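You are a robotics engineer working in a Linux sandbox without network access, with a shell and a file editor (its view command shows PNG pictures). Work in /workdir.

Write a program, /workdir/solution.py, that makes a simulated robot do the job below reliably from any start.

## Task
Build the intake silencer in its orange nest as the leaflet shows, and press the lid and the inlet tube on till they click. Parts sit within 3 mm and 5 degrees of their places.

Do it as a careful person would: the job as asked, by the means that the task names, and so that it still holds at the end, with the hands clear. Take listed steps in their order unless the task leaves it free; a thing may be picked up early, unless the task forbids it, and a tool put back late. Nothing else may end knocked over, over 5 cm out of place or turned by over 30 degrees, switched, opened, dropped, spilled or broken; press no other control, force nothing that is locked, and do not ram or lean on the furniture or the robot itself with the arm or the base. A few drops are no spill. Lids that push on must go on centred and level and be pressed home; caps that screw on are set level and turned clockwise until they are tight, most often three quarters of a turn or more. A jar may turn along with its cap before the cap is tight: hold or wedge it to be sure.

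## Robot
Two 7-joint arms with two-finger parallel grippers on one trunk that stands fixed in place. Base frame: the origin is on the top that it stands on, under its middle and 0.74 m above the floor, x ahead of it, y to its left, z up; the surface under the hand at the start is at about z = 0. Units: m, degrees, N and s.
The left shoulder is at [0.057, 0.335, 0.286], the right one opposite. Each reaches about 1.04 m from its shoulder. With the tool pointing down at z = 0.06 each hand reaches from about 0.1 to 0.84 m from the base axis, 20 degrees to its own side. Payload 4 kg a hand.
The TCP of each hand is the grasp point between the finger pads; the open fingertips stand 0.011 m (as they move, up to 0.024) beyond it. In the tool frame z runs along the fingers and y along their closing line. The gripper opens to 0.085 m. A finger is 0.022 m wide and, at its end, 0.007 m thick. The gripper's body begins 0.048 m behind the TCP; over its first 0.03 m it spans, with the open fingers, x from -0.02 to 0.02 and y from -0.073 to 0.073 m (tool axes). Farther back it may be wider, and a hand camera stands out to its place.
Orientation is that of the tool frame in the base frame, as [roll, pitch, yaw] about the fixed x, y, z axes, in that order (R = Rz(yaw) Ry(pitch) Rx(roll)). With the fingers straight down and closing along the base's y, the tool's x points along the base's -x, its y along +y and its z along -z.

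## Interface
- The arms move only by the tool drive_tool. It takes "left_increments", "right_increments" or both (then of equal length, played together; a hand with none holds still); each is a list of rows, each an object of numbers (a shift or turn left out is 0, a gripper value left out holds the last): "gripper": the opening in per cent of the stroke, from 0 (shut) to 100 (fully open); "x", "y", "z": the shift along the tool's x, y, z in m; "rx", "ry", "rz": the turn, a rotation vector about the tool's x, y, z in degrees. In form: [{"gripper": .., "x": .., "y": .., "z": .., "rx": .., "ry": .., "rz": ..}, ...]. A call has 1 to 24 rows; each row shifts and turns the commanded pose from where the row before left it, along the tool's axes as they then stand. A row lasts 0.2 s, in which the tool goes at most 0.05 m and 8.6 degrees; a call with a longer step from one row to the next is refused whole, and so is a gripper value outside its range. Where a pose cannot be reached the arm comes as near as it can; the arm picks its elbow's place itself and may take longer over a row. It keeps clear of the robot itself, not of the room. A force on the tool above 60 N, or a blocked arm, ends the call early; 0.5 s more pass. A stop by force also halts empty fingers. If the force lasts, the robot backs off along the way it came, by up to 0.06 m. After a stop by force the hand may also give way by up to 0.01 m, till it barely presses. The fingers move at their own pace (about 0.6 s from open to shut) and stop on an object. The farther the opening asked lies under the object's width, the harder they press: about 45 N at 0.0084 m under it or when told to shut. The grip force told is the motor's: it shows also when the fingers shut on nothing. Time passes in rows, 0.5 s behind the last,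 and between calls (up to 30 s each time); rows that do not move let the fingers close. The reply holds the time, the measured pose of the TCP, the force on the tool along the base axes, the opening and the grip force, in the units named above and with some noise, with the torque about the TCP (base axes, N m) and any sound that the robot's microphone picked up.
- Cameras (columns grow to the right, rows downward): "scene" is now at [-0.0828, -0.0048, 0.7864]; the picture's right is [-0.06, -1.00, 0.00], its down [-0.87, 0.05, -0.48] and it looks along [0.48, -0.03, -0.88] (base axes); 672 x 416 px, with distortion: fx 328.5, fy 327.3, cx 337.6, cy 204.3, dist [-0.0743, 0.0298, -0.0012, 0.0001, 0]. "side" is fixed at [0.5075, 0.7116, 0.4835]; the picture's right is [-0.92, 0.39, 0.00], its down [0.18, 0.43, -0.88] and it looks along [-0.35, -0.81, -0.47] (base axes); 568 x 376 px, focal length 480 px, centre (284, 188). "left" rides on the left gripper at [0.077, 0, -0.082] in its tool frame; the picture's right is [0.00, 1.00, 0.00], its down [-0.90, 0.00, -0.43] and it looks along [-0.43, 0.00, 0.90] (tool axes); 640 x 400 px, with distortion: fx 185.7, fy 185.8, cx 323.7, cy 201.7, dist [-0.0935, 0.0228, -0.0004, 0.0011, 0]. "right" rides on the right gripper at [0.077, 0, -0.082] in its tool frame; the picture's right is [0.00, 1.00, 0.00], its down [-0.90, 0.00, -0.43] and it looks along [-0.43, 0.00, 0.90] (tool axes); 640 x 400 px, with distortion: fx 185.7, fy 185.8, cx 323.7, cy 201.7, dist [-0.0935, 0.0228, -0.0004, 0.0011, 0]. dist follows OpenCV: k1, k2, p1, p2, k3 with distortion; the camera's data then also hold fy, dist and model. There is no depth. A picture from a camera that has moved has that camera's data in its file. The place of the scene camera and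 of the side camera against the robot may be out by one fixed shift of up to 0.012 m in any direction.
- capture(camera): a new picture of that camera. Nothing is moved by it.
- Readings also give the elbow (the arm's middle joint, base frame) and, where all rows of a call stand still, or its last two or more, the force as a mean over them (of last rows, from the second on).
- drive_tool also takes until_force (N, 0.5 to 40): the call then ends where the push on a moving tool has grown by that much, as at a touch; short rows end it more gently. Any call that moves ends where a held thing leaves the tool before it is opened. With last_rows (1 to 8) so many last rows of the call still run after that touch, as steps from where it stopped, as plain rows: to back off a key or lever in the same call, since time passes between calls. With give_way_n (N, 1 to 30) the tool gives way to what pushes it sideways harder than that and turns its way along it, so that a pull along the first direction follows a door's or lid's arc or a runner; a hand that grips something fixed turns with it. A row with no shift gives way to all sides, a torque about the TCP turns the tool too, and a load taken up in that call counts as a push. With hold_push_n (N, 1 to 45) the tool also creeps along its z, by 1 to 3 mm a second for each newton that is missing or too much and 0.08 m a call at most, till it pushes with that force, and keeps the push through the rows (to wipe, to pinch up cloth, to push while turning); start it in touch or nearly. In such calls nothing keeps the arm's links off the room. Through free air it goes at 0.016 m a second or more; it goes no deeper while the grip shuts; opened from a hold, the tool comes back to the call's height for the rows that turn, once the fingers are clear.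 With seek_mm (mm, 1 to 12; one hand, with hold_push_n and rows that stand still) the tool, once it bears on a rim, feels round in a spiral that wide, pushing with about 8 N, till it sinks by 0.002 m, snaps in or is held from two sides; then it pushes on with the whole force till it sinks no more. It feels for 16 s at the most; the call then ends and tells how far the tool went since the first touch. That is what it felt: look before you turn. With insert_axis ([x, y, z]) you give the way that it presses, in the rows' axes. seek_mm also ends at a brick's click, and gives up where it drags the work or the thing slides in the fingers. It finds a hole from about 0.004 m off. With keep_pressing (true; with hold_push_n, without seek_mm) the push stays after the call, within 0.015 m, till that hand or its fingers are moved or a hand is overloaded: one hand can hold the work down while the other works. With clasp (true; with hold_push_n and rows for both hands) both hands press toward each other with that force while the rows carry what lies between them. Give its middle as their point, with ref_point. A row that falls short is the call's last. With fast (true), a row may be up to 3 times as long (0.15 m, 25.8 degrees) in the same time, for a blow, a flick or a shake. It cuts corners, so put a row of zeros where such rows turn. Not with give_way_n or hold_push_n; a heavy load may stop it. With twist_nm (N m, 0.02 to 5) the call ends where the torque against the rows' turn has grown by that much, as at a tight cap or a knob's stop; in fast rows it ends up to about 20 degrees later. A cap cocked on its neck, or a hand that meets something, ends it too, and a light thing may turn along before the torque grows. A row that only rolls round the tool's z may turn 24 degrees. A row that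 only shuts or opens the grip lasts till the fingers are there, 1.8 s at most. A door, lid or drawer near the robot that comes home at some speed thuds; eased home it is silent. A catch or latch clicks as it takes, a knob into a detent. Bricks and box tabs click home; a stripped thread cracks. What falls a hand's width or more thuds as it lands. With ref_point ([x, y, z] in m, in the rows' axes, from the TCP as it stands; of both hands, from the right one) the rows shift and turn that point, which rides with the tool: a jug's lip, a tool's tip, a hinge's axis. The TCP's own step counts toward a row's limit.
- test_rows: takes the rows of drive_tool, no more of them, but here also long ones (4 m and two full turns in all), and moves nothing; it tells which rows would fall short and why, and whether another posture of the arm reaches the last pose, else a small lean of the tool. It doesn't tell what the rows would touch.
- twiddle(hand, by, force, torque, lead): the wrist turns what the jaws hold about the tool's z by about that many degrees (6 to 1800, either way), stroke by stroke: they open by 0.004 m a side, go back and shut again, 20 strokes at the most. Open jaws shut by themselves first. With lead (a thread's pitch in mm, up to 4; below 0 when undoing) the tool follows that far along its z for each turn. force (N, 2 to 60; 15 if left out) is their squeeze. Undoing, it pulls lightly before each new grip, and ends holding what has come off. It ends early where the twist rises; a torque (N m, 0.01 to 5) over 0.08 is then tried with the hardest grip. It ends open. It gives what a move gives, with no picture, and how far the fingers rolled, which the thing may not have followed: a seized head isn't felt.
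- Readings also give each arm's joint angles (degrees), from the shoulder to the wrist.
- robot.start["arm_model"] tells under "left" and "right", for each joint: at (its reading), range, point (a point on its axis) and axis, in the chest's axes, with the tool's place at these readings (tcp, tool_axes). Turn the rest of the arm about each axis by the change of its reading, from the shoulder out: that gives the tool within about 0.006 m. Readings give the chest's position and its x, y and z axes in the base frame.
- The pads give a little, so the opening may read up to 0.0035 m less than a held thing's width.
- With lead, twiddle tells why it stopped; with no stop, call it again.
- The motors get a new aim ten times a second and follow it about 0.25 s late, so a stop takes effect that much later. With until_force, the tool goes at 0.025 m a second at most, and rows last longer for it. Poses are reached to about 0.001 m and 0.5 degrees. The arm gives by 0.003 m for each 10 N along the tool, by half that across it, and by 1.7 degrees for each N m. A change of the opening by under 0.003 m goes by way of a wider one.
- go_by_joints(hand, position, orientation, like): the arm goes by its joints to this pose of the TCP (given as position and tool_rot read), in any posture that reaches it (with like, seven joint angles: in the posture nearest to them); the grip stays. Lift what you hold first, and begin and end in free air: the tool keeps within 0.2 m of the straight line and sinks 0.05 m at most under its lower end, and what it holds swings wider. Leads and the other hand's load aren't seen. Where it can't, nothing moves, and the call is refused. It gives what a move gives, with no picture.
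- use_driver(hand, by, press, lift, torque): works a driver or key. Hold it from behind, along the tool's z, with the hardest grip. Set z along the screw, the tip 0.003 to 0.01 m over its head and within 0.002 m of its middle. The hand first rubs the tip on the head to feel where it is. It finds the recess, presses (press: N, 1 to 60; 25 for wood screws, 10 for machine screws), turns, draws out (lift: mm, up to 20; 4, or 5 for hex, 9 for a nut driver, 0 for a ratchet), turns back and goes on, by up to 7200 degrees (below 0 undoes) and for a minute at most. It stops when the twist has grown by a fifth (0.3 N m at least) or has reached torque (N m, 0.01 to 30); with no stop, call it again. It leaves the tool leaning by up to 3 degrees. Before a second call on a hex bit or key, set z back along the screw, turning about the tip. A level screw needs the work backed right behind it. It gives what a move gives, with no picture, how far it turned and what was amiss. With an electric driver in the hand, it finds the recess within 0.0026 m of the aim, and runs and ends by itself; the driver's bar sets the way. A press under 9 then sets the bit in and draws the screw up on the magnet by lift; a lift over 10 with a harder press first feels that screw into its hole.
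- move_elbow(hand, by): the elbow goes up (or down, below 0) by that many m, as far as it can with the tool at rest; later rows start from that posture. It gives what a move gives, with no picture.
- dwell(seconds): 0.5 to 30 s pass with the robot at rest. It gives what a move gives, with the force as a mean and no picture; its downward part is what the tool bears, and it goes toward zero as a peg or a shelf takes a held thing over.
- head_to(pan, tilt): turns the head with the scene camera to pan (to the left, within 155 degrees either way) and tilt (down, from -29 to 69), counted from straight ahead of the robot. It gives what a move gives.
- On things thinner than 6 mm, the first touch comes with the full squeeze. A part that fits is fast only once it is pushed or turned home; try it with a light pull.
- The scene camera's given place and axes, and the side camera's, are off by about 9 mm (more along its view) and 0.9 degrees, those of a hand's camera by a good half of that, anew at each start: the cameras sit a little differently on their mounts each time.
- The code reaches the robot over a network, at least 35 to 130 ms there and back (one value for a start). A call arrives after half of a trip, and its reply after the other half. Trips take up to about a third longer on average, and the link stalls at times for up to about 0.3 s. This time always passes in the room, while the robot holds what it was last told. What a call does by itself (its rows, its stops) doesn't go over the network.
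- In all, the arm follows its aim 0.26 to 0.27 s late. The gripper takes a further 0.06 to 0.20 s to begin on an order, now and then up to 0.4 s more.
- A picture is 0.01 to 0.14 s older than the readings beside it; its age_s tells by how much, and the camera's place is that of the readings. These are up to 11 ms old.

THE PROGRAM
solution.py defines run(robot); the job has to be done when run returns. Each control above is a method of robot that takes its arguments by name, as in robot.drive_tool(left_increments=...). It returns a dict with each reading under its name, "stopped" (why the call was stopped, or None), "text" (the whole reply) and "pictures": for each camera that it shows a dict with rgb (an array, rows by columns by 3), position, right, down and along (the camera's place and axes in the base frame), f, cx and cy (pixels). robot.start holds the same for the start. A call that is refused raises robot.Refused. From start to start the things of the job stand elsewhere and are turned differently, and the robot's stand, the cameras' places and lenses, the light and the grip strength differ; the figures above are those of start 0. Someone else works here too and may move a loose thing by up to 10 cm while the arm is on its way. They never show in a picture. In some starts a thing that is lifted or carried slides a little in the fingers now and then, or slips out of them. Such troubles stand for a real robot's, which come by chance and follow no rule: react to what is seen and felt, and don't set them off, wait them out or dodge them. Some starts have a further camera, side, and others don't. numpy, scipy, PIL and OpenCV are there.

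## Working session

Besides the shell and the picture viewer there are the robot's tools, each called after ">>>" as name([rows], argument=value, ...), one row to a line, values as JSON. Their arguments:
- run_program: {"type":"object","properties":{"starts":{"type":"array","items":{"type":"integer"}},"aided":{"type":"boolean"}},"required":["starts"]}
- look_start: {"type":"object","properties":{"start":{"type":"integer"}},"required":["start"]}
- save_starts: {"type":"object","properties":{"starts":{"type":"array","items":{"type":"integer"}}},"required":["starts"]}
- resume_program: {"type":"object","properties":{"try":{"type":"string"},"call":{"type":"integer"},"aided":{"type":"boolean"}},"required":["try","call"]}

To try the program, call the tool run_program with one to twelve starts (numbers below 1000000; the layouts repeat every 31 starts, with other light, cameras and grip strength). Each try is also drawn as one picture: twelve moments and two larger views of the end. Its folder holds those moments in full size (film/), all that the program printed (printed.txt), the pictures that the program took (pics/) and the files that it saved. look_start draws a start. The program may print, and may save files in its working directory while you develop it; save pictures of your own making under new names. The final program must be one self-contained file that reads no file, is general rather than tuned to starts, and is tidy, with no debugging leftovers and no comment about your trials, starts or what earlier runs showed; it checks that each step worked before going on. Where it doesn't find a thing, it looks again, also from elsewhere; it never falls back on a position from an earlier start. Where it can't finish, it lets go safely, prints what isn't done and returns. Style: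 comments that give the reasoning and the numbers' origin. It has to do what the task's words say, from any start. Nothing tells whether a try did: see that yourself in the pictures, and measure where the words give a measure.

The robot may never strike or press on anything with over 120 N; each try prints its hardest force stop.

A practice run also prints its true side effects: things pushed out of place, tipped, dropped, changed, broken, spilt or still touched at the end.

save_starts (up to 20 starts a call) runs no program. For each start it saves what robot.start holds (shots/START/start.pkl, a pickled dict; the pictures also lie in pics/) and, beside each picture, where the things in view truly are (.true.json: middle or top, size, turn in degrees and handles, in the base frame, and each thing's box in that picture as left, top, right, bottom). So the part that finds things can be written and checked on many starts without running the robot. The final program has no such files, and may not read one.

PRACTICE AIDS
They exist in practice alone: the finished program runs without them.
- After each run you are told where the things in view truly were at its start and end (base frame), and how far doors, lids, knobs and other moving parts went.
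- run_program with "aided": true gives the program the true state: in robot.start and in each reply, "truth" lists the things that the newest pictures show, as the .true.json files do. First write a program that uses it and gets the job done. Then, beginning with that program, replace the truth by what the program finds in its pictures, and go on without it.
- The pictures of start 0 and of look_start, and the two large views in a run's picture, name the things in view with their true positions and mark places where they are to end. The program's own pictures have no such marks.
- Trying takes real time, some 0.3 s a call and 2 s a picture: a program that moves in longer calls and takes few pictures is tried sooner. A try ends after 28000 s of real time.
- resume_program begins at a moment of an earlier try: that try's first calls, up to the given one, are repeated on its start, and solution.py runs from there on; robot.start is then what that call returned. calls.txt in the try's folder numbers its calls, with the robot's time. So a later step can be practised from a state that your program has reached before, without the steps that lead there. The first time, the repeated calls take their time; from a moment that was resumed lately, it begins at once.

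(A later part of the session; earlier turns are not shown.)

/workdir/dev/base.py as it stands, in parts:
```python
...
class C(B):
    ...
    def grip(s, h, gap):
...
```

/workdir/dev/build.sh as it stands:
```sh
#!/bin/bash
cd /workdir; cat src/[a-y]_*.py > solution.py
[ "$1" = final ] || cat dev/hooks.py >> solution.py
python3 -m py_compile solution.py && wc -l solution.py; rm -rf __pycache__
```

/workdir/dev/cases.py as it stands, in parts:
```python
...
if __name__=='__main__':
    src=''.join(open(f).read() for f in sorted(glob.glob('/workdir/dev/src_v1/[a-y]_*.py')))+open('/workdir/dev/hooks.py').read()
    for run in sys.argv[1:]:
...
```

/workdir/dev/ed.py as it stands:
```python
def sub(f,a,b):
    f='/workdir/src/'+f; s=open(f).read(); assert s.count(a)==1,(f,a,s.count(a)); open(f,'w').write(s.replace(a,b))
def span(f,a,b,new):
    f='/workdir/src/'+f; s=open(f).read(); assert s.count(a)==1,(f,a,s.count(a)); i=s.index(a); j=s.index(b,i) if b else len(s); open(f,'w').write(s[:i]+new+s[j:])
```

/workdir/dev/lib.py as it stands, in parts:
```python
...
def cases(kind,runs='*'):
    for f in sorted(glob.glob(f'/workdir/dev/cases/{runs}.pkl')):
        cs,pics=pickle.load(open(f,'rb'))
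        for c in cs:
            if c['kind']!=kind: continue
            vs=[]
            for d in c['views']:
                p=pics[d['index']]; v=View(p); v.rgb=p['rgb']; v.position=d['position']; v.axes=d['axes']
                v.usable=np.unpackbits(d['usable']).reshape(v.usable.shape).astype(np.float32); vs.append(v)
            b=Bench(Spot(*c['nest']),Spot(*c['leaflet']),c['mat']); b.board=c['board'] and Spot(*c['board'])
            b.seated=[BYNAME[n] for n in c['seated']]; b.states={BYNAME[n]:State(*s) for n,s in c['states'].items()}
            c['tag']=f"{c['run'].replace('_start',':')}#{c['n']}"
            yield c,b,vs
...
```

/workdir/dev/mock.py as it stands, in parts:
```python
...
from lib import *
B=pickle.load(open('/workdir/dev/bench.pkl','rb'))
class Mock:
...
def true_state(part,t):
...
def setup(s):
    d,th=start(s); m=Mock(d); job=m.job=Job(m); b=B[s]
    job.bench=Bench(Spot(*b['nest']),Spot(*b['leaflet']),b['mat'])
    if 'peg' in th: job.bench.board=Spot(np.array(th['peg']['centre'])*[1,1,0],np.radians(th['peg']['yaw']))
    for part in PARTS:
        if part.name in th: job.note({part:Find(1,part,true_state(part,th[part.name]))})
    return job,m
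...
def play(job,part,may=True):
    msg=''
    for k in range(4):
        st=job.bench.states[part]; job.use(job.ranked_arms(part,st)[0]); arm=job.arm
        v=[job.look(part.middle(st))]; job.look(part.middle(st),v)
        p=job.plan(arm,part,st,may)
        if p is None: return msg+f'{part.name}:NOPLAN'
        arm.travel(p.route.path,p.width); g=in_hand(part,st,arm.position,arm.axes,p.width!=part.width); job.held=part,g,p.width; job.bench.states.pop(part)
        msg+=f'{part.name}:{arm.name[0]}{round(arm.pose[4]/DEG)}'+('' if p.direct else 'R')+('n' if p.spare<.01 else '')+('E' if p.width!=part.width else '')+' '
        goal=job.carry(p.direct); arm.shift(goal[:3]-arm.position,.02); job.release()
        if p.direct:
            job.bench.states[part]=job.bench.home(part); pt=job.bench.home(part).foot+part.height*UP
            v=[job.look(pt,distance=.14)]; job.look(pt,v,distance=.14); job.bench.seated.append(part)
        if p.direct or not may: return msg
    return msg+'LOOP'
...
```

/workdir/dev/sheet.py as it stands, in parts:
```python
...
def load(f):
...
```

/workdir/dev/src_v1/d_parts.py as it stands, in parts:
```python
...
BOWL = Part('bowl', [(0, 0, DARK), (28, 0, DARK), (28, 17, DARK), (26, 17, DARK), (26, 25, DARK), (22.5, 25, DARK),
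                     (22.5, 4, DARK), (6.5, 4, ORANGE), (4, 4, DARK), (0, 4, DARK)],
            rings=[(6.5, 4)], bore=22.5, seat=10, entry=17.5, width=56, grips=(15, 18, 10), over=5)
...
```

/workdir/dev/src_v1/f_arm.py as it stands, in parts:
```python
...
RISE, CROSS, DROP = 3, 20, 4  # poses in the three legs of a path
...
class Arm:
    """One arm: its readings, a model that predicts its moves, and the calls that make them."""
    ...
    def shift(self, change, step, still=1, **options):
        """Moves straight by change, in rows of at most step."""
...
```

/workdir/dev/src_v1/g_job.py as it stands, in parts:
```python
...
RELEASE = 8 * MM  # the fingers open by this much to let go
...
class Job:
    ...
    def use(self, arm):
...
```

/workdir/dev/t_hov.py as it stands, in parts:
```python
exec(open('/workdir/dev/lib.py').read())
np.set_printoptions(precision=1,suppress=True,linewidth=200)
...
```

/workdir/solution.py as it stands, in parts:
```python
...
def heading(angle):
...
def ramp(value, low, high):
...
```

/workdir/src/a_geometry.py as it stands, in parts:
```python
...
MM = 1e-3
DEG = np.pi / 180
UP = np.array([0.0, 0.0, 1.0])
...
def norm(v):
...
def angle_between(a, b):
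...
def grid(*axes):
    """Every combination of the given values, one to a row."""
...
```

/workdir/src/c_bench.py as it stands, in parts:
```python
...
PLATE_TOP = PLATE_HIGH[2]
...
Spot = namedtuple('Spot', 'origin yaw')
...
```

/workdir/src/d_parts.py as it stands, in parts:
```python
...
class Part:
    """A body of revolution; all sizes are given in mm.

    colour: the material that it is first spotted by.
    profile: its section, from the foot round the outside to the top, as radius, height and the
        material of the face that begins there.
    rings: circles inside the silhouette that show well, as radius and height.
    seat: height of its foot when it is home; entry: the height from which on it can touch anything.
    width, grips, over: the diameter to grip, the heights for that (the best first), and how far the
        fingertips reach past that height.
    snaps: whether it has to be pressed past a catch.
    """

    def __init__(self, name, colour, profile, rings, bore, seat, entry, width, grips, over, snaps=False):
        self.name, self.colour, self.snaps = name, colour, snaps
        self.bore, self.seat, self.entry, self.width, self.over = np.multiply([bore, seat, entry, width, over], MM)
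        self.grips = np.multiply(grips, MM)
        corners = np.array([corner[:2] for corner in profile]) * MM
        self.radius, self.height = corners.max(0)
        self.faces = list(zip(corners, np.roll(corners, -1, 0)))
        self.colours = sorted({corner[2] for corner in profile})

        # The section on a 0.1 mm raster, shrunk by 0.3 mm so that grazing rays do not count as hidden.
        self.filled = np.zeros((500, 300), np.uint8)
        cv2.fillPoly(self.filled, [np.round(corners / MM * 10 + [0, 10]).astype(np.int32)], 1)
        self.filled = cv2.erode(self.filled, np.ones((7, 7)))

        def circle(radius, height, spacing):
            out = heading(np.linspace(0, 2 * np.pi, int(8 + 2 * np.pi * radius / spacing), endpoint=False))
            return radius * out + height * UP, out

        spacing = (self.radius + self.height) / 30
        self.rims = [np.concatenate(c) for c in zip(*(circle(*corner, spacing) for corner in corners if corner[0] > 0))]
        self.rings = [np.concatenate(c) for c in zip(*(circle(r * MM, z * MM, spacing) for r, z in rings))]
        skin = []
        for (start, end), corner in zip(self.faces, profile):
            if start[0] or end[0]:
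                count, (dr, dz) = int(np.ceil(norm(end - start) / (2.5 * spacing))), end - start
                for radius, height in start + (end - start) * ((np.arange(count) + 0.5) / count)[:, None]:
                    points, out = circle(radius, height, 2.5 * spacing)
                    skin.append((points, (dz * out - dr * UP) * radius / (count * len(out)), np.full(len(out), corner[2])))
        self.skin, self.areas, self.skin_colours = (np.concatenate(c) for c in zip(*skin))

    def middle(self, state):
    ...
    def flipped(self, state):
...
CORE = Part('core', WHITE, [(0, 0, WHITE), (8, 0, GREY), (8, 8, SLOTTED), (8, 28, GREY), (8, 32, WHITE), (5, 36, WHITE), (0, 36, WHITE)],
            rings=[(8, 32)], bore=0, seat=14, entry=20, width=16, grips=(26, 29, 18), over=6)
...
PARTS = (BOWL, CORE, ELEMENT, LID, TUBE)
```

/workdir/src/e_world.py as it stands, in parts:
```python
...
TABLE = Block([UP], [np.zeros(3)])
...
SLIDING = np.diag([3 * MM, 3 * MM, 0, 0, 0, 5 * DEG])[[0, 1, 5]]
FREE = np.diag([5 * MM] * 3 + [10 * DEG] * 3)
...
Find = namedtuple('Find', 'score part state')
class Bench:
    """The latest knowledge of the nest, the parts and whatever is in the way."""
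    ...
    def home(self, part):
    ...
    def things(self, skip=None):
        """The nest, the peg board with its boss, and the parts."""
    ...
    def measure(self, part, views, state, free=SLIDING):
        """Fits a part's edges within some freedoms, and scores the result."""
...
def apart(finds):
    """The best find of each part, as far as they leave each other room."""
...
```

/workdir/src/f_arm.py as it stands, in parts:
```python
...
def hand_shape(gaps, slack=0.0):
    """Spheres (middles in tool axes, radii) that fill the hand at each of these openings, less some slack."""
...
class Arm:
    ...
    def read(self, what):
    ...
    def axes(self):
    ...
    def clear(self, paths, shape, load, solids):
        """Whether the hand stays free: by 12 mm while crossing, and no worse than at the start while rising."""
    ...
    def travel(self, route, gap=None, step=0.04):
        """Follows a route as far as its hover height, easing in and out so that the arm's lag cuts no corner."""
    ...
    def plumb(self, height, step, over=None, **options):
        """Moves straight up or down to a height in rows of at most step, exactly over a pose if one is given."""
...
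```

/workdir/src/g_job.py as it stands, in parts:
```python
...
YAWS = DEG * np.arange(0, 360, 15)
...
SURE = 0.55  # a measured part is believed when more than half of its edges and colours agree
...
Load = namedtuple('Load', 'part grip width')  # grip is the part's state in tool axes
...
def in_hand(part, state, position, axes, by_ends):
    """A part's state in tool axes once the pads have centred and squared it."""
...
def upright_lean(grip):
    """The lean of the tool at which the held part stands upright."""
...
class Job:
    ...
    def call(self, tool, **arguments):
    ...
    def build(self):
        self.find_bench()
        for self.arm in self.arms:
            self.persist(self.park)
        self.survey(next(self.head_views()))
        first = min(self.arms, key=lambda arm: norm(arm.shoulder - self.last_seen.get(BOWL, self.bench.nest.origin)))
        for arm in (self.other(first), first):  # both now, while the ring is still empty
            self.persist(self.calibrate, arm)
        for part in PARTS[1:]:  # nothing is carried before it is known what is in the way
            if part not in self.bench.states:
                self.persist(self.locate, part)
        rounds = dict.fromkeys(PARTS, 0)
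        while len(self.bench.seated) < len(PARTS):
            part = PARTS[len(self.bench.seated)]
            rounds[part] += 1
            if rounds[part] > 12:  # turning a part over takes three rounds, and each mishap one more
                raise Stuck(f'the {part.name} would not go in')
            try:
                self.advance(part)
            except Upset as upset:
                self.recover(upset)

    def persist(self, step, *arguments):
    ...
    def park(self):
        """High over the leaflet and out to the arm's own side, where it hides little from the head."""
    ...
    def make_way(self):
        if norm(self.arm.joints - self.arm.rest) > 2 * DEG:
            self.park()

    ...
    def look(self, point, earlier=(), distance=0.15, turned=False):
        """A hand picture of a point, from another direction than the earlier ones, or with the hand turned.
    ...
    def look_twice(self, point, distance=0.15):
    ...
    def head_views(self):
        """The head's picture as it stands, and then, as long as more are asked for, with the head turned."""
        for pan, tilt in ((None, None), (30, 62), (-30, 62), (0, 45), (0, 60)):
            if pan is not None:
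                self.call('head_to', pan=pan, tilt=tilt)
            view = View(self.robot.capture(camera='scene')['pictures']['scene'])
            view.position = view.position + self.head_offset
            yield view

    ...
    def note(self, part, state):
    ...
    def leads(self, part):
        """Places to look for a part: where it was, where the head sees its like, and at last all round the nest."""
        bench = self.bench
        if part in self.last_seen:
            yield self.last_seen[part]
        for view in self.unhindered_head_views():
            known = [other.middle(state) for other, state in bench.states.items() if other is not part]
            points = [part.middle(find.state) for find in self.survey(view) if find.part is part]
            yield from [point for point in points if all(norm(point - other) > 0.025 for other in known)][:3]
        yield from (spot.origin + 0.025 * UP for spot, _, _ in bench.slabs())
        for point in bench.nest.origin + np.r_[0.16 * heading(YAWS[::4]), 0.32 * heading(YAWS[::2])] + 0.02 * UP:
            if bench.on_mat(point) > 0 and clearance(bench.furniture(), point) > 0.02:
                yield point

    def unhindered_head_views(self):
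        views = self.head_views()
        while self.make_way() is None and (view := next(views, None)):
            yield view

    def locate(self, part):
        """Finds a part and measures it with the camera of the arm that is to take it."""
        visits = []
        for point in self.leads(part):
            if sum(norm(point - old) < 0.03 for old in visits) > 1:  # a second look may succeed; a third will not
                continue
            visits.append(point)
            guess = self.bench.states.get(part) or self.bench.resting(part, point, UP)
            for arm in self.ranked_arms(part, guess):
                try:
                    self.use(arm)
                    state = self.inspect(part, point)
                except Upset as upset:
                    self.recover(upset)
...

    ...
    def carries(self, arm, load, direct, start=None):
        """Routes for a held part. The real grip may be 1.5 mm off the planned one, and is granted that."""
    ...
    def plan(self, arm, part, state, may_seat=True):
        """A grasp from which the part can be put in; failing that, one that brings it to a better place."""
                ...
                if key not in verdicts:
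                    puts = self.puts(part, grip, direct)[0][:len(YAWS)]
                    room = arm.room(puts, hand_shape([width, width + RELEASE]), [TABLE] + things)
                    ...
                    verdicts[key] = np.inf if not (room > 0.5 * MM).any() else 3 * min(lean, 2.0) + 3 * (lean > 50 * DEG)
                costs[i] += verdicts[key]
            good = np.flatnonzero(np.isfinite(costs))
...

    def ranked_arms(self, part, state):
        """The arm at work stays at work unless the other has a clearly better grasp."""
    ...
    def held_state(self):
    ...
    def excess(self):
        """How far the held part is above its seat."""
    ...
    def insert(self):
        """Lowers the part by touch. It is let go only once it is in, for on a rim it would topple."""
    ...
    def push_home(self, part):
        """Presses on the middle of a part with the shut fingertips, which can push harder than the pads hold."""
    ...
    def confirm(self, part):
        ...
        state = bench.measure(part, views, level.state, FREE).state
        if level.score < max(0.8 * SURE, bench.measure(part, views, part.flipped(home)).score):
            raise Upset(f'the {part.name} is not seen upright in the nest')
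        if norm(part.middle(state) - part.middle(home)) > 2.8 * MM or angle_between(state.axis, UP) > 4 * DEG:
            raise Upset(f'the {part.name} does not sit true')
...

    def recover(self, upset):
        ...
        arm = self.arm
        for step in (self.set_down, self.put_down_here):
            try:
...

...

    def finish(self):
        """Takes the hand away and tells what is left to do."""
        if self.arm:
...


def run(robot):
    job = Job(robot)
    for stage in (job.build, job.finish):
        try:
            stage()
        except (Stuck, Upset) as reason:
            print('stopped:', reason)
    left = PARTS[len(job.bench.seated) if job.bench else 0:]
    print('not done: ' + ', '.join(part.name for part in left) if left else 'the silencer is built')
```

```bash
cd /workdir/dev && cat > /tmp/e3.py <<'E'
import sys; sys.path.insert(0,'/workdir/dev')
from ed import *
sub('d_parts.py','''    seat: height of its foot when it is home; entry: the height from which on it can touch anything.
''','''    seat: height of its foot when it is home.
    catch: how far above that it may stop and yet be in, which is less than it would stand on a rim.
''')
sub('d_parts.py','bore, seat, entry, width, grips, over, snaps=False','bore, seat, catch, width, grips, over, snaps=False')
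sub('d_parts.py','self.bore, self.seat, self.entry, self.width, self.over = np.multiply([bore, seat, entry, width, over], MM)','self.bore, self.seat, self.catch, self.width, self.over = np.multiply([bore, seat, catch, width, over], MM)')
for a,b in (('17.5','2.5'),('20','2.5'),('35','2.5'),('37','4'),('65','6')): sub('d_parts.py',f'entry={a},',f'catch={b},')
span('g_job.py','    def unhindered_head_views','    def locate','')
sub('g_job.py','self.unhindered_head_views()','self.head_views()')
sub('g_job.py','''            if pan is not None:
                self.call('head_to\'''','''            self.make_way()
            if pan is not None:
                self.call('head_to\'''')
sub('g_job.py','if norm(self.arm.joints - self.arm.rest) > 2 * DEG:','if self.arm and norm(self.arm.joints - self.arm.rest) > 2 * DEG:')
sub('g_job.py','''        if level.score < max(0.8 * SURE, bench.measure(part, views, part.flipped(home)).score):''','''        rival = bench.measure(part, views, part.flipped(home)).score if part is CORE else 0  # only its cone tells
        if level.score < max(0.8 * SURE, rival):''')
sub('g_job.py','''        for step in (self.set_down, self.put_down_here):''','''        for step in (self.release,) if self.clicked else (self.set_down, self.put_down_here):  # never lift the stack''')
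span('g_job.py','\n    def finish(self):',None,'''

def run(robot):
    job = Job(robot)
    for stage in (job.build, lambda: job.persist(job.make_way)):  # done or not, the hand is taken away
        try:
            stage()
        except (Stuck, Upset) as reason:
            print('stopped:', reason)
    left = PARTS[len(job.bench.seated) if job.bench else 0:]
    print('not done: ' + ', '.join(part.name for part in left) if left else 'the silencer is built')
''')
E
python3 /tmp/e3.py
cat > hooks.py <<'E'


# ================================================================== development hooks (not in the final file)
import pickle as _pickle, time as _time, traceback as _traceback, sys as _sys
_SHORT = {'silencer bowl': 'bowl', 'slotted core': 'core', 'pleated element': 'element', 'silencer lid': 'lid', 'inlet tube': 'tube', 'leaflet': 'leaflet', 'white peg board': 'peg', 'blue elements bin': 'bin'}
_truth, _log, _cases, _pics, _J = {}, [], [], {}, [None]
def _r(v, k=1e3, n=1): return np.round(np.asarray(v, float) * k, n).tolist()
class _Rec:
    def __init__(s, robot):
        s._robot = robot; s.start = robot.start; s.Refused = robot.Refused; s.n = 0; s._keep('start', {}, robot.start)
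    def _keep(s, name, args, r):
        for k, p in (r.get('pictures') or {}).items():
            if name == 'capture' or k == 'scene': _pics[len(_log)] = p
        _log.append((name, args, {k: v for k, v in r.items() if k != 'pictures'}))
        for t in r.get('truth') or []: _truth[_SHORT.get(t['name'], t['name'])] = t
    def __getattr__(s, name):
        def f(**k):
            r = getattr(s._robot, name)(**k); s.n += 1; s._keep(name, k, r)
            extra = [l for l in r['text'].split('\n') if l.startswith('heard')]
            if name == 'drive_tool':
                h = 'left' if 'left_increments' in k else 'right'; opt = {a: b for a, b in k.items() if not a.endswith(('increments', 'axis'))}
                if extra or r['stopped'] or 'hold_push_n' in opt or norm(np.array(r[h + '_force'])) > 4:
                    j = _J[0]; x = ''
                    if j.load:
                        old = j.reading; j.reading = r; x = f'excess {j.excess() / MM:.1f}'; j.reading = old
                    why = (r['stopped'] or ''); why = 'touch' if 'as much as was asked' in why else why[:200]
                    print(f'   #{s.n} t{r["time"]}', *opt.items(), _r(r[h + '_position']), x, 'F', r[h + '_force'], 'gap', _r(r[h + '_finger_gap']), why, *extra)
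                    if 'seek_mm' in opt: print('     ', r['text'].split('head pan')[-1].split('\n', 1)[-1][:330].replace('\n', ' '))
            if name == 'test_rows' and 'fall short' in r['text']: print(f'   #{s.n} test:', r['text'][:100].replace('\n', ' '))
            return r
        return f
def _err(part, st):
    t = _truth.get(part.name)
    tilt = angle_between(st.axis, UP) / DEG
    return f"{part.name} at {_r(part.middle(st), n=0)} tilt {tilt:.0f}" + (f" err {_r(part.middle(st) - t['centre'])} t{t['tilt']}" if t else '')
def _wrap(cls, name, after=None, before=None):
    old = getattr(cls, name)
    @functools.wraps(old)
    def f(s, *a, **k):
        if before: before(s, *a, **k)
        r = old(s, *a, **k)
        if after: after(s, r, *a, **k)
        return r
    setattr(cls, name, f)
def _n(): return f'#{len(_log) - 1}'
_wrap(Job, '__init__', lambda s, r, *a: _J.__setitem__(0, s))
_wrap(View, '__init__', lambda s, r, d: setattr(s, 'index', next(i for i, p in _pics.items() if p is d)))
def _snap(kind, views, **k):
    b = _J[0].bench
    _cases.append(dict(kind=kind, n=len(_log) - 1, views=[dict(index=v.index, position=v.position, axes=v.axes, usable=np.packbits(v.usable > 0.5)) for v in views],
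        nest=tuple(b.nest), leaflet=tuple(b.leaflet), mat=b.mat, board=b.board and tuple(b.board), seated=[p.name for p in b.seated],
        states={p.name: tuple(s) for p, s in b.states.items()}, truth=dict(_truth), **k))
def _finds(s, r, views, centre, reach, wanted=None):
    print(_n(), 'identify', wanted and wanted.name, _r(centre, n=0), '|', '; '.join(f'{_err(p, f.state)} s{f.score:.2f}' for p, f in r.items() if f.score > 0.4 or p is wanted))
_wrap(Bench, 'identify', _finds, lambda s, views, centre, reach, wanted=None: _snap('close', views, centre=centre, reach=reach, wanted=wanted and wanted.name))
_wrap(Bench, 'glimpse', lambda s, r, v: print(_n(), 'head', '; '.join(f'{_err(p, f.state)} s{f.score:.2f}' for p, f in apart(r).items())), lambda s, v: _snap('head', [v]))
_wrap(Job, 'calibrate', lambda s, r, a: print(_n(), 'calibrated', s.arm.name, _r(s.arm.mount[:3]), _r(s.arm.mount[3:], 1 / DEG, 2), 'nest', _r(s.arm.nest.origin[:2], n=2), _r(s.arm.nest.yaw, 1 / DEG), 'board', s.bench.board and _r(s.bench.board.origin[:2])))
_wrap(Job, 'pick', before=lambda s, part, st, plan: print(_n(), 'PICK', s.arm.name, _err(part, st), 'yaw/lean', _r(plan.route.path[-1, 3:], 1 / DEG, 0), 'direct' if plan.direct else 'RELAY', _r(plan.spare)))
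_check = Job.check_grip
def _grip(s):
    part, g, w = s.load; h = s.arm; st = s.held_state(); _check(s); t = _truth.get(part.name); v = _lastview[0]
    _snap('grip', [v], part=part.name, state=tuple(st), tcp=h.position, axes_=h.axes, gap=h.gap, where='insert'); _cases[-1]['axes'] = h.axes
    print(_n(), 'grip', part.name, 'gap', _r(h.gap), 'slide', _r((s.load.grip.foot - g.foot) @ g.axis), *(('true', _r(t['centre'] - part.middle(st)), t['tilt']) if t else ()))
Job.check_grip = _grip
_lastview = [None]
_wrap(Arm, 'picture', lambda s, r: _lastview.__setitem__(0, r))
_measure = Bench.measure
def _m(b, part, views, state, free=SLIDING):
    f = _measure(b, part, views, state, free); who = _sys._getframe(1).f_code.co_name
    if who == 'pick':
        _snap('hover', views, part=part.name, state=tuple(state)); print(_n(), 'hover', f's{f.score:.2f}', _r(part.middle(f.state) - part.middle(state)))
    if who == 'confirm':
        if free is FREE: _snap('confirm', views, part=part.name, state=tuple(state))
        print(_n(), 'confirm', 'free' if free is FREE else 'flat', _err(part, f.state), 'off home', _r(part.middle(f.state) - part.middle(b.home(part))), f's{f.score:.2f}')
    return f
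Bench.measure = _m
_run = run
def run(robot):
    t = _time.process_time(); rec = _Rec(robot)
    try: _run(rec)
    except Exception: print(_traceback.format_exc())
    print('END calls', rec.n, 'pictures', sum(l[0] == 'capture' for l in _log), 'cpu', round(_time.process_time() - t), 'sim', [l[2].get('time') for l in _log if l[2].get('time')][-1:])
    with open('log.pkl', 'wb') as f: _pickle.dump(_log, f)
    with open('cases.pkl', 'wb') as f: _pickle.dump((_cases, _pics), f)
    print('.\n' * 1000)
E
python3 - <<'E'
s=open('/workdir/dev/lib.py').read()
s=s.replace("""    for f in sorted(glob.glob(f'/workdir/dev/cases/{runs}.pkl')):
        cs,pics=pickle.load(open(f,'rb'))
        for c in cs:
""","""    for f in sorted(glob.glob(f'/workdir/dev/cases/{runs}.pkl')+glob.glob(f'/workdir/runs/{runs}/cases.pkl')):
        cs,pics=pickle.load(open(f,'rb'))
        for c in cs:
            c.setdefault('run',f.split('/')[-2])
""")
open('/workdir/dev/lib.py','w').write(s)
E
df -h /workdir | tail -1; du -sh /workdir/runs; ./build.sh; OMP_NUM_THREADS=1 python3 t_hov.py confirm '01*' 2>&1 | cut -c1-200 | head -40
```

```text
/dev/vda        252G  2.7G   79G   4% /
679M	/workdir/runs
1673 solution.py
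bowl    010:1#128    true [ 0.2 -0.1  0.8] t0 slid 0.63 [-0.1 -0.3  0. ] free 0.67 [-0.1 -0.3 -1. ] t1.4 inv 0.43 high 0.51 next 0.17
bowl    011:0#91     true [ 0.1 -0.4  0.8] t0 slid 0.63 [ 0.1  0.2 -0. ] free 0.77 [ 0.1  0.4 -1. ] t1.0 inv 0.45 high 0.56 next 0.18
bowl    011:2#70     true [-0.4 -0.5  0.8] t0 slid 0.82 [-0.5 -0.3  0. ] free 0.83 [-0.5 -0.3  0.2] t0.5 inv 0.46 high 0.59 next 0.26
bowl    011:23#113   true [0.8 0.6 0.8] t0 slid 0.84 [-0.2 -0.2  0. ] free 0.84 [-0.2 -0.2  0.2] t0.6 inv 0.43 high 0.60 next 0.22
core    011:23#176   true [-0.2 -1.4  0. ] t0 slid 0.67 [-0.5 -1.1 -0. ] free 0.76 [-0.4 -1.1  1.2] t0.6 inv 0.55 high 0.62 next 0.31
element 011:23#215   true [-0.2 -0.4  0.8] t0 slid 0.66 [-0.4 -0.6 -0. ] free 0.63 [-0.3 -0.7  0.3] t0.9 inv 0.57 high 0.54 core 0.86
lid     011:23#258   true [-0.6 -0.1  0.8] t0 slid 0.69 [-0.7 -0.1  0. ] free 0.70 [-0.7 -0.  -0.3] t0.8 inv 0.30 high 0.38 next 0.06
tube    011:23#297   true [-0.6  0.9  0. ] t0 slid 0.84 [0.4 0.4 0. ] free 0.84 [0.3 0.5 0.2] t0.3 inv 0.42 high 0.59
bowl    011:24#136   true [-0.4 -0.7  0.8] t0 slid 0.75 [ 0.5 -0.  -0. ] free 0.78 [ 0.6 -0.  -0.4] t1.0 inv 0.42 high 0.57 next 0.25
core    011:24#207   true [ 0.6 -0.7  0. ] t0 slid 0.77 [ 0.5  0.1 -0. ] free 0.81 [1.  0.  1.5] t0.4 inv 0.65 high 0.72 next 0.41
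element 011:24#245   true [ 0.6 -1.7  0.8] t0 slid 0.69 [-0.1 -1.2 -0. ] free 0.73 [-0.1 -1.4  0.6] t2.5 inv 0.61 high 0.51 core 0.88
lid     011:24#285   true [-0.4  0.3  0.8] t0 slid 0.74 [-0.   0.6  0. ] free 0.72 [0.  0.3 0.6] t1.1 inv 0.38 high 0.57 next 0.10
tube    011:24#324   true [-0.4 -1.7  0. ] t0 slid 0.86 [-0.1 -0.6  0. ] free 0.86 [-0.1 -0.6  0.1] t0.1 inv 0.50 high 0.64
bowl    011:26#73    true [0.5 0.4 0.8] t0 slid 0.77 [ 0.4 -0.5 -0. ] free 0.78 [ 0.4 -0.5 -0.2] t0.8 inv 0.46 high 0.58 next 0.16
core    011:26#211   true [1.7 0.1 0. ] t0 slid 0.65 [ 1.3 -0.4  0. ] free 0.74 [ 1.4 -0.2  1.9] t0.5 inv 0.61 high 0.62 next 0.34
element 011:26#282   true [-0.3  1.1  0.8] t0 slid 0.70 [-0.9  0.2 -0. ] free 0.70 [-0.9  0.1  0. ] t0.9 inv 0.58 high 0.55 core 0.76
lid     011:26#376   true [ 0.7 -0.9  0.8] t0 slid 0.69 [-0.5 -0.9  0. ] free 0.70 [-0.6 -0.6 -0.1] t1.8 inv 0.35 high 0.47 next 0.09
tube    011:26#414   true [-0.3  0.1  0. ] t0 slid 0.81 [-0.8 -0.4  0. ] free 0.81 [-0.7 -0.1  0.1] t0.6 inv 0.40 high 0.67
bowl    011:28#77    true [0.7 0.1 0.8] t0 slid 0.79 [ 0.5 -0.5 -0. ] free 0.79 [ 0.6 -0.5 -0.2] t0.7 inv 0.46 high 0.57 next 0.15
```

```bash
cd /workdir/dev && cat > /tmp/e4.py <<'E'
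import sys; sys.path.insert(0,'/workdir/dev')
from ed import *
sub('g_job.py','''        if norm(part.middle(state) - part.middle(home)) > 2.8 * MM or angle_between(state.axis, UP) > 4 * DEG:''','''        off = part.middle(state) - part.middle(home)
        if norm(off[:2]) > 2.6 * MM or abs(off[2]) > 2.8 * MM or angle_between(state.axis, UP) > 4 * DEG:''')
s=open('/workdir/dev/hooks.py').read().replace("print('.\\n' * 1000)","print('=' * 2100)"); open('/workdir/dev/hooks.py','w').write(s)
s=open('/workdir/dev/mock.py').read()
s=s.replace("B=pickle.load(open('/workdir/dev/bench.pkl','rb'))","B={**pickle.load(open('/workdir/dev/bench2_0.pkl','rb')),**pickle.load(open('/workdir/dev/bench2_1.pkl','rb'))}")
s=s.replace("job.bench=Bench(Spot(*b['nest']),Spot(*b['leaflet']),b['mat'])","job.bench=Bench(Spot(*b[0]),Spot(*b[1]),b[2])")
s=s.replace("job.note({part:Find(1,part,true_state(part,th[part.name]))})","job.note(part,true_state(part,th[part.name]))")
s=s.replace("arm.travel(p.route.path,p.width); g=in_hand(part,st,arm.position,arm.axes,p.width!=part.width); job.held=part,g,p.width;","arm.travel(p.route,p.width); arm.plumb(p.route.path[-1,2],.02); g=in_hand(part,st,arm.position+np.random.normal(0,.0006,3),arm.axes,p.width!=part.width); job.load=Load(part,g,p.width);")
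s=s.replace("arm.shift(goal[:3]-arm.position,.02)","arm.plumb(goal[2],.02,goal)")
s=s.replace("job.bench.seated.append(part)","job.bench.seated.append(part)\n            if part.snaps: job.clicked=True; job.push_home(part); job.clicked=False")
s=s.replace("v=[job.look(pt,distance=.14)]; job.look(pt,v,distance=.14); job.bench.seated.append(part)\n            if part.snaps: job.clicked=True; job.push_home(part); job.clicked=False","\n            if part.snaps: job.clicked=True; job.push_home(part); job.clicked=False\n            job.look_twice(pt,.14); job.bench.seated.append(part)")
open('/workdir/dev/mock.py','w').write(s)
E
python3 /tmp/e4.py; export OMP_NUM_THREADS=1; (timeout 560 python3 mock.py $(seq 0 2 30) > /tmp/m0.txt 2>&1 & timeout 560 python3 mock.py $(seq 1 2 30) > /tmp/m1.txt 2>&1; wait); cat /tmp/m0.txt /tmp/m1.txt | sort -n | cut -c1-220
```

```text
0 [[0.36, 0.38], [0.36, -0.38]] [150, 60, -30, 150]  [-150, -60, 30, -150] bowl:r0 core:r0 element:r0 lid:l0 tube:l0  76 776 17
1 [[0.36, 0.38], [0.36, -0.38]]bowl:r0 core:r0 element:r0 lid:l0 tube:l0  75 792 16
2 [[0.36, 0.38], [0.36, -0.26]]bowl:l20 core:l0 element:l0 lid:l10 tube:l0  75 769 16
3 [[0.36, 0.38], [0.36, -0.38]]bowl:r0 core:r0 element:r10 lid:r0 tube:r0  73 777 17
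4 [[0.36, 0.38], [0.36, -0.38]]bowl:l0 core:l0 element:l0 lid:l0 tube:l0  75 797 17
5 [[0.36, 0.38], [0.36, -0.38]]bowl:r-10 core:r0 element:l0 lid:l0 tube:l0  75 805 16
6 [[0.36, 0.38], [0.36, -0.38]]bowl:r0 core:r0 element:r20 lid:r0 tube:r-10  75 800 16
7 [[0.36, 0.38], [0.36, -0.26]]bowl:r0 core:r10 element:r20 lid:r10 tube:r0  73 708 14
8 [[0.36, 0.38], [0.36, -0.38]] [150, 60, -30, 150]  [-150, -60, 30, -150] bowl:r-10 core:r10 element:r0 lid:r0 tube:r0  76 850 16
9 [[0.36, 0.38], [0.36, -0.38]]bowl:r0 core:r0 element:r0 lid:l0 tube:l0  74 781 14
10 [[0.36, 0.38], [0.36, -0.38]]bowl:r0 core:l0 element:l0 lid:l10 tube:l0  75 783 15
11 [[0.36, 0.38], [0.36, -0.38]]bowl:r0 core:r0 element:r0 lid:l0 tube:l0  74 782 14
12 [[0.36, 0.38], [0.36, -0.38]]bowl:r0 core:r0 element:r0 lid:r0 tube:r0  72 757 14
13 [[0.36, 0.38], [0.36, -0.38]]bowl:r0 core:r0 element:r0 lid:r0 tube:r0  74 742 12
14 [[0.36, 0.38], [0.36, -0.38]]bowl:l0 core:l10 element:l0 lid:l0 tube:l0  75 774 12
15 [[0.36, 0.38], [0.36, -0.38]]bowl:l0 core:l0 element:l-10 lid:l0 tube:r0  76 789 16
16 [[0.36, 0.38], [0.36, -0.38]] [165, 75, -15, 165]  [-150, -60, 30, -150] bowl:r0 core:r0 element:r0 lid:r0 tube:r0  74 735 13
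17 [[0.36, 0.38], [0.36, -0.38]]bowl:r0 core:r0 element:l0 lid:l0 tube:l0  74 817 15
18 [[0.36, 0.38], [0.36, -0.38]]bowl:r0 core:r0 element:r0 lid:r0 tube:r0  74 733 11
19 [[0.36, 0.38], [0.36, -0.38]]bowl:l0 core:l0 element:r0 lid:r0 tube:r0  76 822 13
20 [[0.36, 0.38], [0.36, -0.38]]bowl:r0 core:r0 element:r0 lid:r0 tube:l0  75 795 13
21 [[0.36, 0.38], [0.36, -0.38]]bowl:r0 core:r0 element:r0 lid:r0 tube:r10  74 778 15
22 [[0.36, 0.38], [0.36, -0.38]]bowl:r0 core:r0 element:l0 lid:l0 tube:l20  76 799 17
23 [[0.36, 0.38], [0.36, -0.38]]bowl:l0 core:l45n element:l0 lid:r0 tube:r0  77 799 16
24 [[0.36, 0.38], [0.36, -0.38]] [150, 60, -30, 150]  [-150, -60, 30, -150] core:r0R bowl:l0 core:l0 element:l0 lid:l0 tube:l-10  83 863 18
25 [[0.36, 0.32], [0.36, -0.38]]core:r0R bowl:r0 core:r0 element:r0 lid:r0 tube:r0  82 810 17
26 [[0.36, 0.38], [0.36, -0.38]] UPSET no way to carry the bowl 19 252 4
27 [[0.36, 0.38], [0.36, -0.38]]bowl:l10 core:l0 element:r0 lid:r0 tube:r0  76 820 14
28 [[0.36, 0.38], [0.36, -0.38]]bowl:l0 core:l0 element:l0 lid:r0 tube:l-10  80 896 15
29 [[0.36, 0.38], [0.36, -0.38]]bowl:l-10 core:l0 element:l0 lid:l0 tube:l0  74 799 17
30 [[0.36, 0.38], [0.36, -0.38]]bowl:r0 core:r0 element:l0 lid:l0 tube:l0  73 782 17
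```

```bash
cd /workdir/dev && cat > /tmp/t26.py <<'E'
import sys; sys.path.insert(0,'/workdir/dev')
from mock import *
np.set_printoptions(precision=3,suppress=True,linewidth=200)
job,m=setup(26)
print({p.name:s.foot for p,s in job.bench.states.items()},job.bench.nest,job.bench.leaflet)
for job.arm in job.arms: job.park()
for arm in job.arms:
    job.use(arm); vs=[]
    for dist in (.24,.15,.22,.14): vs.append(job.look(job.bench.nest.origin+PLATE_TOP*UP,vs[-2:],dist,bool(vs)))
oc=Arm.clear; op=Arm.play
def c(s,paths,shape,load,solids):
    f=oc(s,paths,shape,load,solids)
    if load and job.load:
        room=s.room(paths,shape,solids); print('clear',len(paths),f.sum(),'cross',(room[:,RISE:RISE+CROSS].min(1)>.012).sum(),'load',np.sort(s.room(paths[:,RISE:RISE+CROSS],load,solids).min(1))[-4:])
    return f
def p(s,st,paths,solids):
    r=op(s,st,paths,solids)
    if job.load: print('play',r[1].sum())
    return r
Arm.clear=c; Arm.play=p
for k in range(6):
    np.random.seed(k); st=dict(job.bench.states); r=m.r; aims=[a.aim for a in job.arms]
    try: print(play(job,BOWL))
    except Upset as e: print(e,job.arm.name,job.arm.pose,np.degrees(job.arm.joints),job.load.grip); break
    job.bench.states=st; job.bench.seated=[]
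E
OMP_NUM_THREADS=1 python3 /tmp/t26.py
```

```text
{'bowl': array([0.304, 0.233, 0.001]), 'core': array([ 0.421, -0.12 ,  0.012]), 'element': array([0.423, 0.11 , 0.001]), 'lid': array([0.169, 0.059, 0.001]), 'tube': array([ 0.324, -0.114,  0.   ])} Spot(origin=array([0.309, 0.054, 0.   ]), yaw=np.float64(0.0)) Spot(origin=array([ 0.519, -0.004,  0.   ]), yaw=np.float64(0.20943951023931956))
clear 20 4 cross 18 load [0.043 0.043 0.043 0.043]
play 4
bowl:r10 
clear 20 4 cross 18 load [0.044 0.044 0.044 0.044]
play 4
bowl:r10 
clear 20 4 cross 11 load [0.045 0.045 0.045 0.045]
play 4
bowl:r10 
clear 20 4 cross 19 load [0.043 0.043 0.043 0.043]
play 4
bowl:r10 
clear 20 5 cross 20 load [0.044 0.044 0.044 0.044]
play 5
bowl:r10 
clear 20 5 cross 20 load [0.042 0.042 0.042 0.042]
play 5
bowl:r10 
```

```bash
cd /workdir/dev && cat > /tmp/t26.py <<'E'
import sys; sys.path.insert(0,'/workdir/dev')
from mock import *
np.set_printoptions(precision=3,suppress=True,linewidth=200)
oc=Arm.clear; op=Arm.play; L=[]
def c(s,paths,shape,load,solids):
    f=oc(s,paths,shape,load,solids)
    if load and s.job.load:
        room=s.room(paths,shape,solids); L.append(('clear',len(paths),f.sum(),'rise',room[0,:RISE],'cross',(room[:,RISE:RISE+CROSS].min(1)>.012).sum(),'load',np.sort(s.room(paths[:,RISE:RISE+CROSS],load,solids).min(1))[-4:]))
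    return f
def p(s,st,paths,solids):
    r=op(s,st,paths,solids)
    if s.job.load: L.append(('play',r[1].sum()))
    return r
Arm.clear=c; Arm.play=p
for k in range(12):
    np.random.seed(k); job,m=setup(26); L.clear()
    for job.arm in job.arms: job.park()
    for arm in job.arms:
        job.use(arm); vs=[]
        for dist in (.24,.15,.22,.14): vs.append(job.look(job.bench.nest.origin+PLATE_TOP*UP,vs[-2:],dist,bool(vs)))
    try: print(play(job,BOWL))
    except Upset as e: print(e,job.arm.name,job.arm.pose,np.degrees(job.arm.joints),job.load.grip,*L,sep='\n'); break
E
OMP_NUM_THREADS=1 python3 /tmp/t26.py
```

```text
bowl:r10 
bowl:r10 
bowl:r10 
bowl:r10 
bowl:r10 
bowl:r10 
bowl:r10 
bowl:r10 
bowl:r10 
bowl:r10 
bowl:r10 
bowl:r10 
```

```bash
cd /workdir/dev && cat > /tmp/t26.py <<'E'
import sys; sys.path.insert(0,'/workdir/dev')
from mock import *
np.set_printoptions(precision=4,suppress=True,linewidth=200)
job,m=setup(26)
for job.arm in job.arms: job.park()
for arm in job.arms:
    job.use(arm); vs=[]
    for dist in (.24,.15,.22,.14): vs.append(job.look(job.bench.nest.origin+PLATE_TOP*UP,vs[-2:],dist,bool(vs)))
part=BOWL; st=job.bench.states[part]; job.use(job.ranked_arms(part,st)[0]); arm=job.arm; job.look_twice(part.middle(st))
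p=job.plan(arm,part,st); arm.travel(p.route,p.width); arm.plumb(p.route.path[-1,2],.02); print(arm.pose,np.degrees(arm.joints)); job.bench.states.pop(part)
for dx,dz in grid(np.arange(-2,2.1,1),np.arange(-2,2.1,.5)):
    g=in_hand(part,st,arm.position+arm.axes@np.array([dx,0,dz])*MM,arm.axes,False); l=Load(part,g,p.width)
    puts=job.puts(part,g,True)[0]; room=arm.room(puts,hand_shape([p.width,p.width+RELEASE]),[TABLE]+job.bench.things())
    print(dx,dz,len(list(itertools.islice(job.carries(arm,l,True),3))),np.sort(room)[[0,12,-1]]*1e3)
E
OMP_NUM_THREADS=1 python3 /tmp/t26.py
```

```text
[ 0.304   0.2304  0.0307 -1.5708  0.1745] [ 48.4787  55.927  -29.7996  79.8639  30.3771  42.512    4.0368]
-2.0 -2.0 3 [2.2881 2.2881 2.2881]
-2.0 -1.5 3 [1.7957 1.7957 1.7957]
-2.0 -1.0 3 [1.3033 1.3033 1.3033]
-2.0 -0.5 3 [0.8109 0.8109 0.8109]
-2.0 0.0 3 [0.3185 0.3185 0.3185]
-2.0 0.5 3 [-0.1739 -0.1739 -0.1739]
-2.0 1.0 3 [-0.6663 -0.6663 -0.6663]
-2.0 1.5 0 [-1.1587 -1.1587 -1.1587]
-2.0 2.0 0 [-1.6511 -1.6511 -1.6511]
-1.0 -2.0 3 [2.4618 2.4618 2.4618]
-1.0 -1.5 3 [1.9694 1.9694 1.9694]
-1.0 -1.0 3 [1.477 1.477 1.477]
-1.0 -0.5 3 [0.9846 0.9846 0.9846]
-1.0 0.0 3 [0.4922 0.4922 0.4922]
-1.0 0.5 3 [-0.0002 -0.0002 -0.0002]
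-1.0 1.0 3 [-0.4926 -0.4926 -0.4926]
-1.0 1.5 3 [-0.985 -0.985 -0.985]
-1.0 2.0 0 [-1.3401 -1.34   -1.34  ]
0.0 -2.0 3 [2.6354 2.6354 2.6354]
0.0 -1.5 3 [2.143 2.143 2.143]
0.0 -1.0 3 [1.6506 1.6506 1.6506]
0.0 -0.5 3 [1.1582 1.1582 1.1582]
0.0 0.0 3 [0.6658 0.6658 0.6658]
0.0 0.5 3 [0.1734 0.1734 0.1734]
0.0 1.0 3 [-0.319 -0.319 -0.319]
0.0 1.5 3 [-0.8114 -0.8114 -0.8114]
0.0 2.0 0 [-1.0057 -1.0056 -1.0056]
1.0 -2.0 3 [2.8091 2.8091 2.8091]
1.0 -1.5 3 [2.3167 2.3167 2.3167]
1.0 -1.0 3 [1.8243 1.8243 1.8243]
1.0 -0.5 3 [1.3319 1.3319 1.3319]
1.0 0.0 3 [0.8395 0.8395 0.8395]
1.0 0.5 3 [0.3471 0.3471 0.3471]
1.0 1.0 3 [-0.1453 -0.1453 -0.1453]
1.0 1.5 3 [-0.6377 -0.6377 -0.6377]
1.0 2.0 3 [-0.9512 -0.9511 -0.9511]
2.0 -2.0 3 [2.9827 2.9827 2.9827]
2.0 -1.5 3 [2.4903 2.4903 2.4903]
2.0 -1.0 3 [1.9979 1.9979 1.9979]
2.0 -0.5 3 [1.5055 1.5055 1.5055]
2.0 0.0 3 [1.0131 1.0131 1.0131]
2.0 0.5 3 [0.5207 0.5207 0.5207]
2.0 1.0 3 [0.0283 0.0283 0.0283]
2.0 1.5 3 [-0.4641 -0.4641 -0.4641]
2.0 2.0 3 [-0.9565 -0.9565 -0.9565]
```

```bash
cd /workdir/dev && cat > /tmp/e5.py <<'E'
import sys; sys.path.insert(0,'/workdir/dev')
from ed import *
span('g_job.py','                    puts = self.puts(part, grip, direct)[0][:len(YAWS)]','                costs[i] += verdicts','''                    puts, lean = self.puts(part, grip, direct)[0][:len(YAWS)], abs(upright_lean(grip))
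                    room = arm.room(puts, hand_shape([width, width + RELEASE]), [TABLE] + things).max(initial=0)
                    cost = 3 * min(lean, 2.0) + 3 * (lean > 50 * DEG) + 0.6 * ramp(room, 2 * MM, 0.5 * MM)
                    verdicts[key] = cost if room > 0.5 * MM else np.inf
''')
E
python3 /tmp/e5.py; ./build.sh; cat > testhooks.py <<'E'
# forced errors, to exercise the fallbacks
_rng = np.random.default_rng()
_carry = Job.carry
def _c(s, direct):
    g = _carry(s, direct).copy()
    if direct:
        d = 2.0 * MM * heading(np.array(_rng.uniform(0, 6.28))); g[:3] += d; print('FORCED offset', _r(d))
    return g
Job.carry = _c
E
cat testhooks.py >> ../solution.py
```

```text
1674 solution.py
```

>>> run_program(starts=[0,4,9,17], aided=true)

```text
start 0: the program ran to its end; ended at 280 s after 164 calls; force stops 0; side effects: none; picture: runs/012_start0/film.png
truly, at the start (base frame, m): silencer bowl middle [0.364, -0.022, 0.013], turned -117.0 degrees; slotted core middle [0.294, 0.129, 0.018], turned -9.0 degrees; pleated element middle [0.306, 0.197, 0.016], turned 39.0 degrees; silencer lid middle [0.238, -0.16, 0.019], turned 31.0 degrees; inlet tube middle [0.137, -0.178, 0.023], turned 178.0 degrees; leaflet middle [0.547, 0.138, 0.133], turned -86.0 degrees; white peg board middle [0.32, -0.14, 0.009], turned -90.0 degrees
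truly, at the end (base frame, m): silencer bowl middle [0.269, 0.05, 0.023], turned -101.0 degrees; slotted core middle [0.269, 0.049, 0.032], turned 7.0 degrees; pleated element middle [0.269, 0.049, 0.03], turned 36.0 degrees; silencer lid middle [0.269, 0.05, 0.047], turned 30.0 degrees; inlet tube middle [0.269, 0.05, 0.078], turned -122.0 degrees; leaflet middle [0.547, 0.138, 0.133], turned -86.0 degrees; white peg board middle [0.32, -0.14, 0.009], turned -90.0 degrees
 sank and bears again, or is held from two sides; the commanded pose is now the measured one
#162 confirm flat tube at [270.0, 49.0, 78.0] tilt 0 err [0.8, -0.9, 0.0] t0 off home [-0.6, -0.2, 0.0] s0.90
#162 confirm free tube at [270.0, 49.0, 78.0] tilt 0 err [0.8, -1.0, 0.1] t0 off home [-0.6, -0.2, 0.1] s0.90
the tube is seated
the silencer is built
END calls 164 pictures 39 cpu 38 sim [280.0]
===============================================================================================================================================================================================================================================================================================================================================================================================================================================================================================================================================================================================================================================================================================================================================================================================================================================================================================================================================================================================================================================================================================================================================================================================================================================================================================================================================================================================================================================================================================================================================================================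=====================================================================================================================================================================================================================================================================================================================================================================================================================================================================================================================================================================================================

start 4: the program ran to its end; ended at 324 s after 189 calls; force stops 0; side effects: none; picture: runs/012_start4/film.png
truly, at the start (base frame, m): silencer bowl middle [0.364, 0.294, 0.013], turned -178.0 degrees; slotted core middle [0.118, -0.085, 0.018], turned -40.0 degrees; pleated element middle [0.361, 0.178, 0.016], turned -75.0 degrees; silencer lid middle [0.415, -0.086, 0.019], turned -63.0 degrees; inlet tube middle [0.205, -0.094, 0.023], turned -107.0 degrees; leaflet middle [0.577, 0.067, 0.133], turned -88.0 degrees; white peg board middle [0.32, -0.14, 0.009], turned -90.0 degrees
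truly, at the end (base frame, m): silencer bowl middle [0.269, 0.05, 0.023], turned -155.0 degrees; slotted core middle [0.269, 0.049, 0.032], turned -23.0 degrees; pleated element middle [0.27, 0.05, 0.03], turned -74.0 degrees; silencer lid middle [0.269, 0.05, 0.047], turned -32.0 degrees; inlet tube middle [0.269, 0.05, 0.078], turned -92.0 degrees; white peg board middle [0.32, -0.14, 0.009], turned -90.0 degrees
 sank and bears again, or is held from two sides; the commanded pose is now the measured one
#187 confirm flat tube at [270.0, 50.0, 78.0] tilt 0 err [1.2, -0.4, 0.0] t0 off home [-0.7, -0.3, 0.0] s0.82
#187 confirm free tube at [270.0, 49.0, 79.0] tilt 0 err [1.3, -0.8, 1.1] t0 off home [-0.6, -0.7, 1.1] s0.87
the tube is seated
the silencer is built
END calls 189 pictures 45 cpu 41 sim [323.8]
==========================================================================================================================================================================================================================================================================================================================================================================================================================================================================================================================================================================================================================================================================================================================================================================================================================================================================================================================================================================================================================================================================================================================================================================================================================================================================================================================================================================================================================================================================================================================================================================================================================================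==========================================================================================================================================================================================================================================================================================================================================================================================================================================================================================================================================

start 9: the program ran to its end; ended at 294 s after 166 calls; force stops 0; side effects: none; picture: runs/012_start9/film.png
truly, at the start (base frame, m): silencer bowl middle [0.259, 0.201, 0.013], turned -10.0 degrees; slotted core middle [0.196, 0.145, 0.018], turned -52.0 degrees; pleated element middle [0.367, 0.195, 0.016], turned 130.0 degrees; silencer lid middle [0.201, -0.156, 0.019], turned -103.0 degrees; inlet tube middle [0.492, -0.135, 0.023], turned 114.0 degrees; leaflet middle [0.636, -0.036, 0.133], turned -96.0 degrees; white peg board middle [0.37, -0.14, 0.009], turned -90.0 degrees; blue elements bin middle [0.63, 0.67, 0.045], turned -88.0 degrees
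truly, at the end (base frame, m): silencer bowl middle [0.321, 0.05, 0.023], turned 5.0 degrees; slotted core middle [0.321, 0.05, 0.032], turned -51.0 degrees; pleated element middle [0.32, 0.049, 0.03], turned 134.0 degrees; silencer lid middle [0.321, 0.05, 0.047], turned -88.0 degrees; inlet tube middle [0.321, 0.05, 0.078], turned 131.0 degrees; white peg board middle [0.37, -0.14, 0.009], turned -90.0 degrees
it sank and bears again, or is held from two sides; the commanded pose is now the measured one
#164 confirm flat tube at [320.0, 50.0, 78.0] tilt 0 err [-0.5, -0.3, 0.0] t0 off home [0.6, 0.2, 0.0] s0.90
#164 confirm free tube at [320.0, 50.0, 78.0] tilt 0 err [-0.5, -0.4, 0.1] t0 off home [0.6, 0.2, 0.1] s0.90
the tube is seated
the silencer is built
END calls 166 pictures 39 cpu 35 sim [293.5]
=============================================================================================================================================================================================================================================================================================================================================================================================================================================================================================================================================================================================================================================================================================================================================================================================================================================================================================================================================================================================================================================================================================================================================================================================================================================================================================================================================================================================================================================================================================================================================================================================================================================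=======================================================================================================================================================================================================================================================================================================================================================================================================================================================================================================================================

start 17: the program ran to its end; ended at 325 s after 167 calls; force stops 0; side effects: none; picture: runs/012_start17/film.png
truly, at the start (base frame, m): silencer bowl middle [0.135, 0.176, 0.013], turned -166.0 degrees; slotted core middle [0.365, 0.161, 0.018], turned 135.0 degrees; pleated element middle [0.336, 0.299, 0.016], turned -38.0 degrees; silencer lid middle [0.052, -0.094, 0.019], turned 157.0 degrees; inlet tube middle [0.141, 0.011, 0.023], turned 82.0 degrees; leaflet middle [0.514, 0.064, 0.133], turned -96.0 degrees; white peg board middle [0.27, -0.09, 0.009], turned -90.0 degrees; blue elements bin middle [0.53, 0.72, 0.045], turned -88.0 degrees
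truly, at the end (base frame, m): silencer bowl middle [0.219, 0.1, 0.023], turned -140.0 degrees; slotted core middle [0.22, 0.1, 0.032], turned 149.0 degrees; pleated element middle [0.219, 0.101, 0.03], turned -37.0 degrees; silencer lid middle [0.219, 0.1, 0.047], turned 158.0 degrees; inlet tube middle [0.219, 0.1, 0.078], turned 67.0 degrees; leaflet middle [0.514, 0.064, 0.133], turned -96.0 degrees
ntil_force', 4) [219.2, 100.1, 98.8] excess 0.4 F [0.4, -0.4, -0.1] gap 13.3 touch heard: snap
#165 confirm flat tube at [219.0, 101.0, 78.0] tilt 0 err [0.4, 0.7, 0.0] t0 off home [-0.3, 0.5, 0.0] s0.90
#165 confirm free tube at [219.0, 101.0, 78.0] tilt 0 err [0.5, 0.7, 0.3] t0 off home [-0.2, 0.5, 0.3] s0.89
the tube is seated
the silencer is built
END calls 167 pictures 39 cpu 37 sim [325.1]
======================================================================================================================================================================================================================================================================================================================================================================================================================================================================================================================================================================================================================================================================================================================================================================================================================================================================================================================================================================================================================================================================================================================================================================================================================================================================================================================================================================================================================================================================================================================================================================================================================================================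==============================================================================================================================================================================================================================================================================================================================================================================================================================================================================================================================
```

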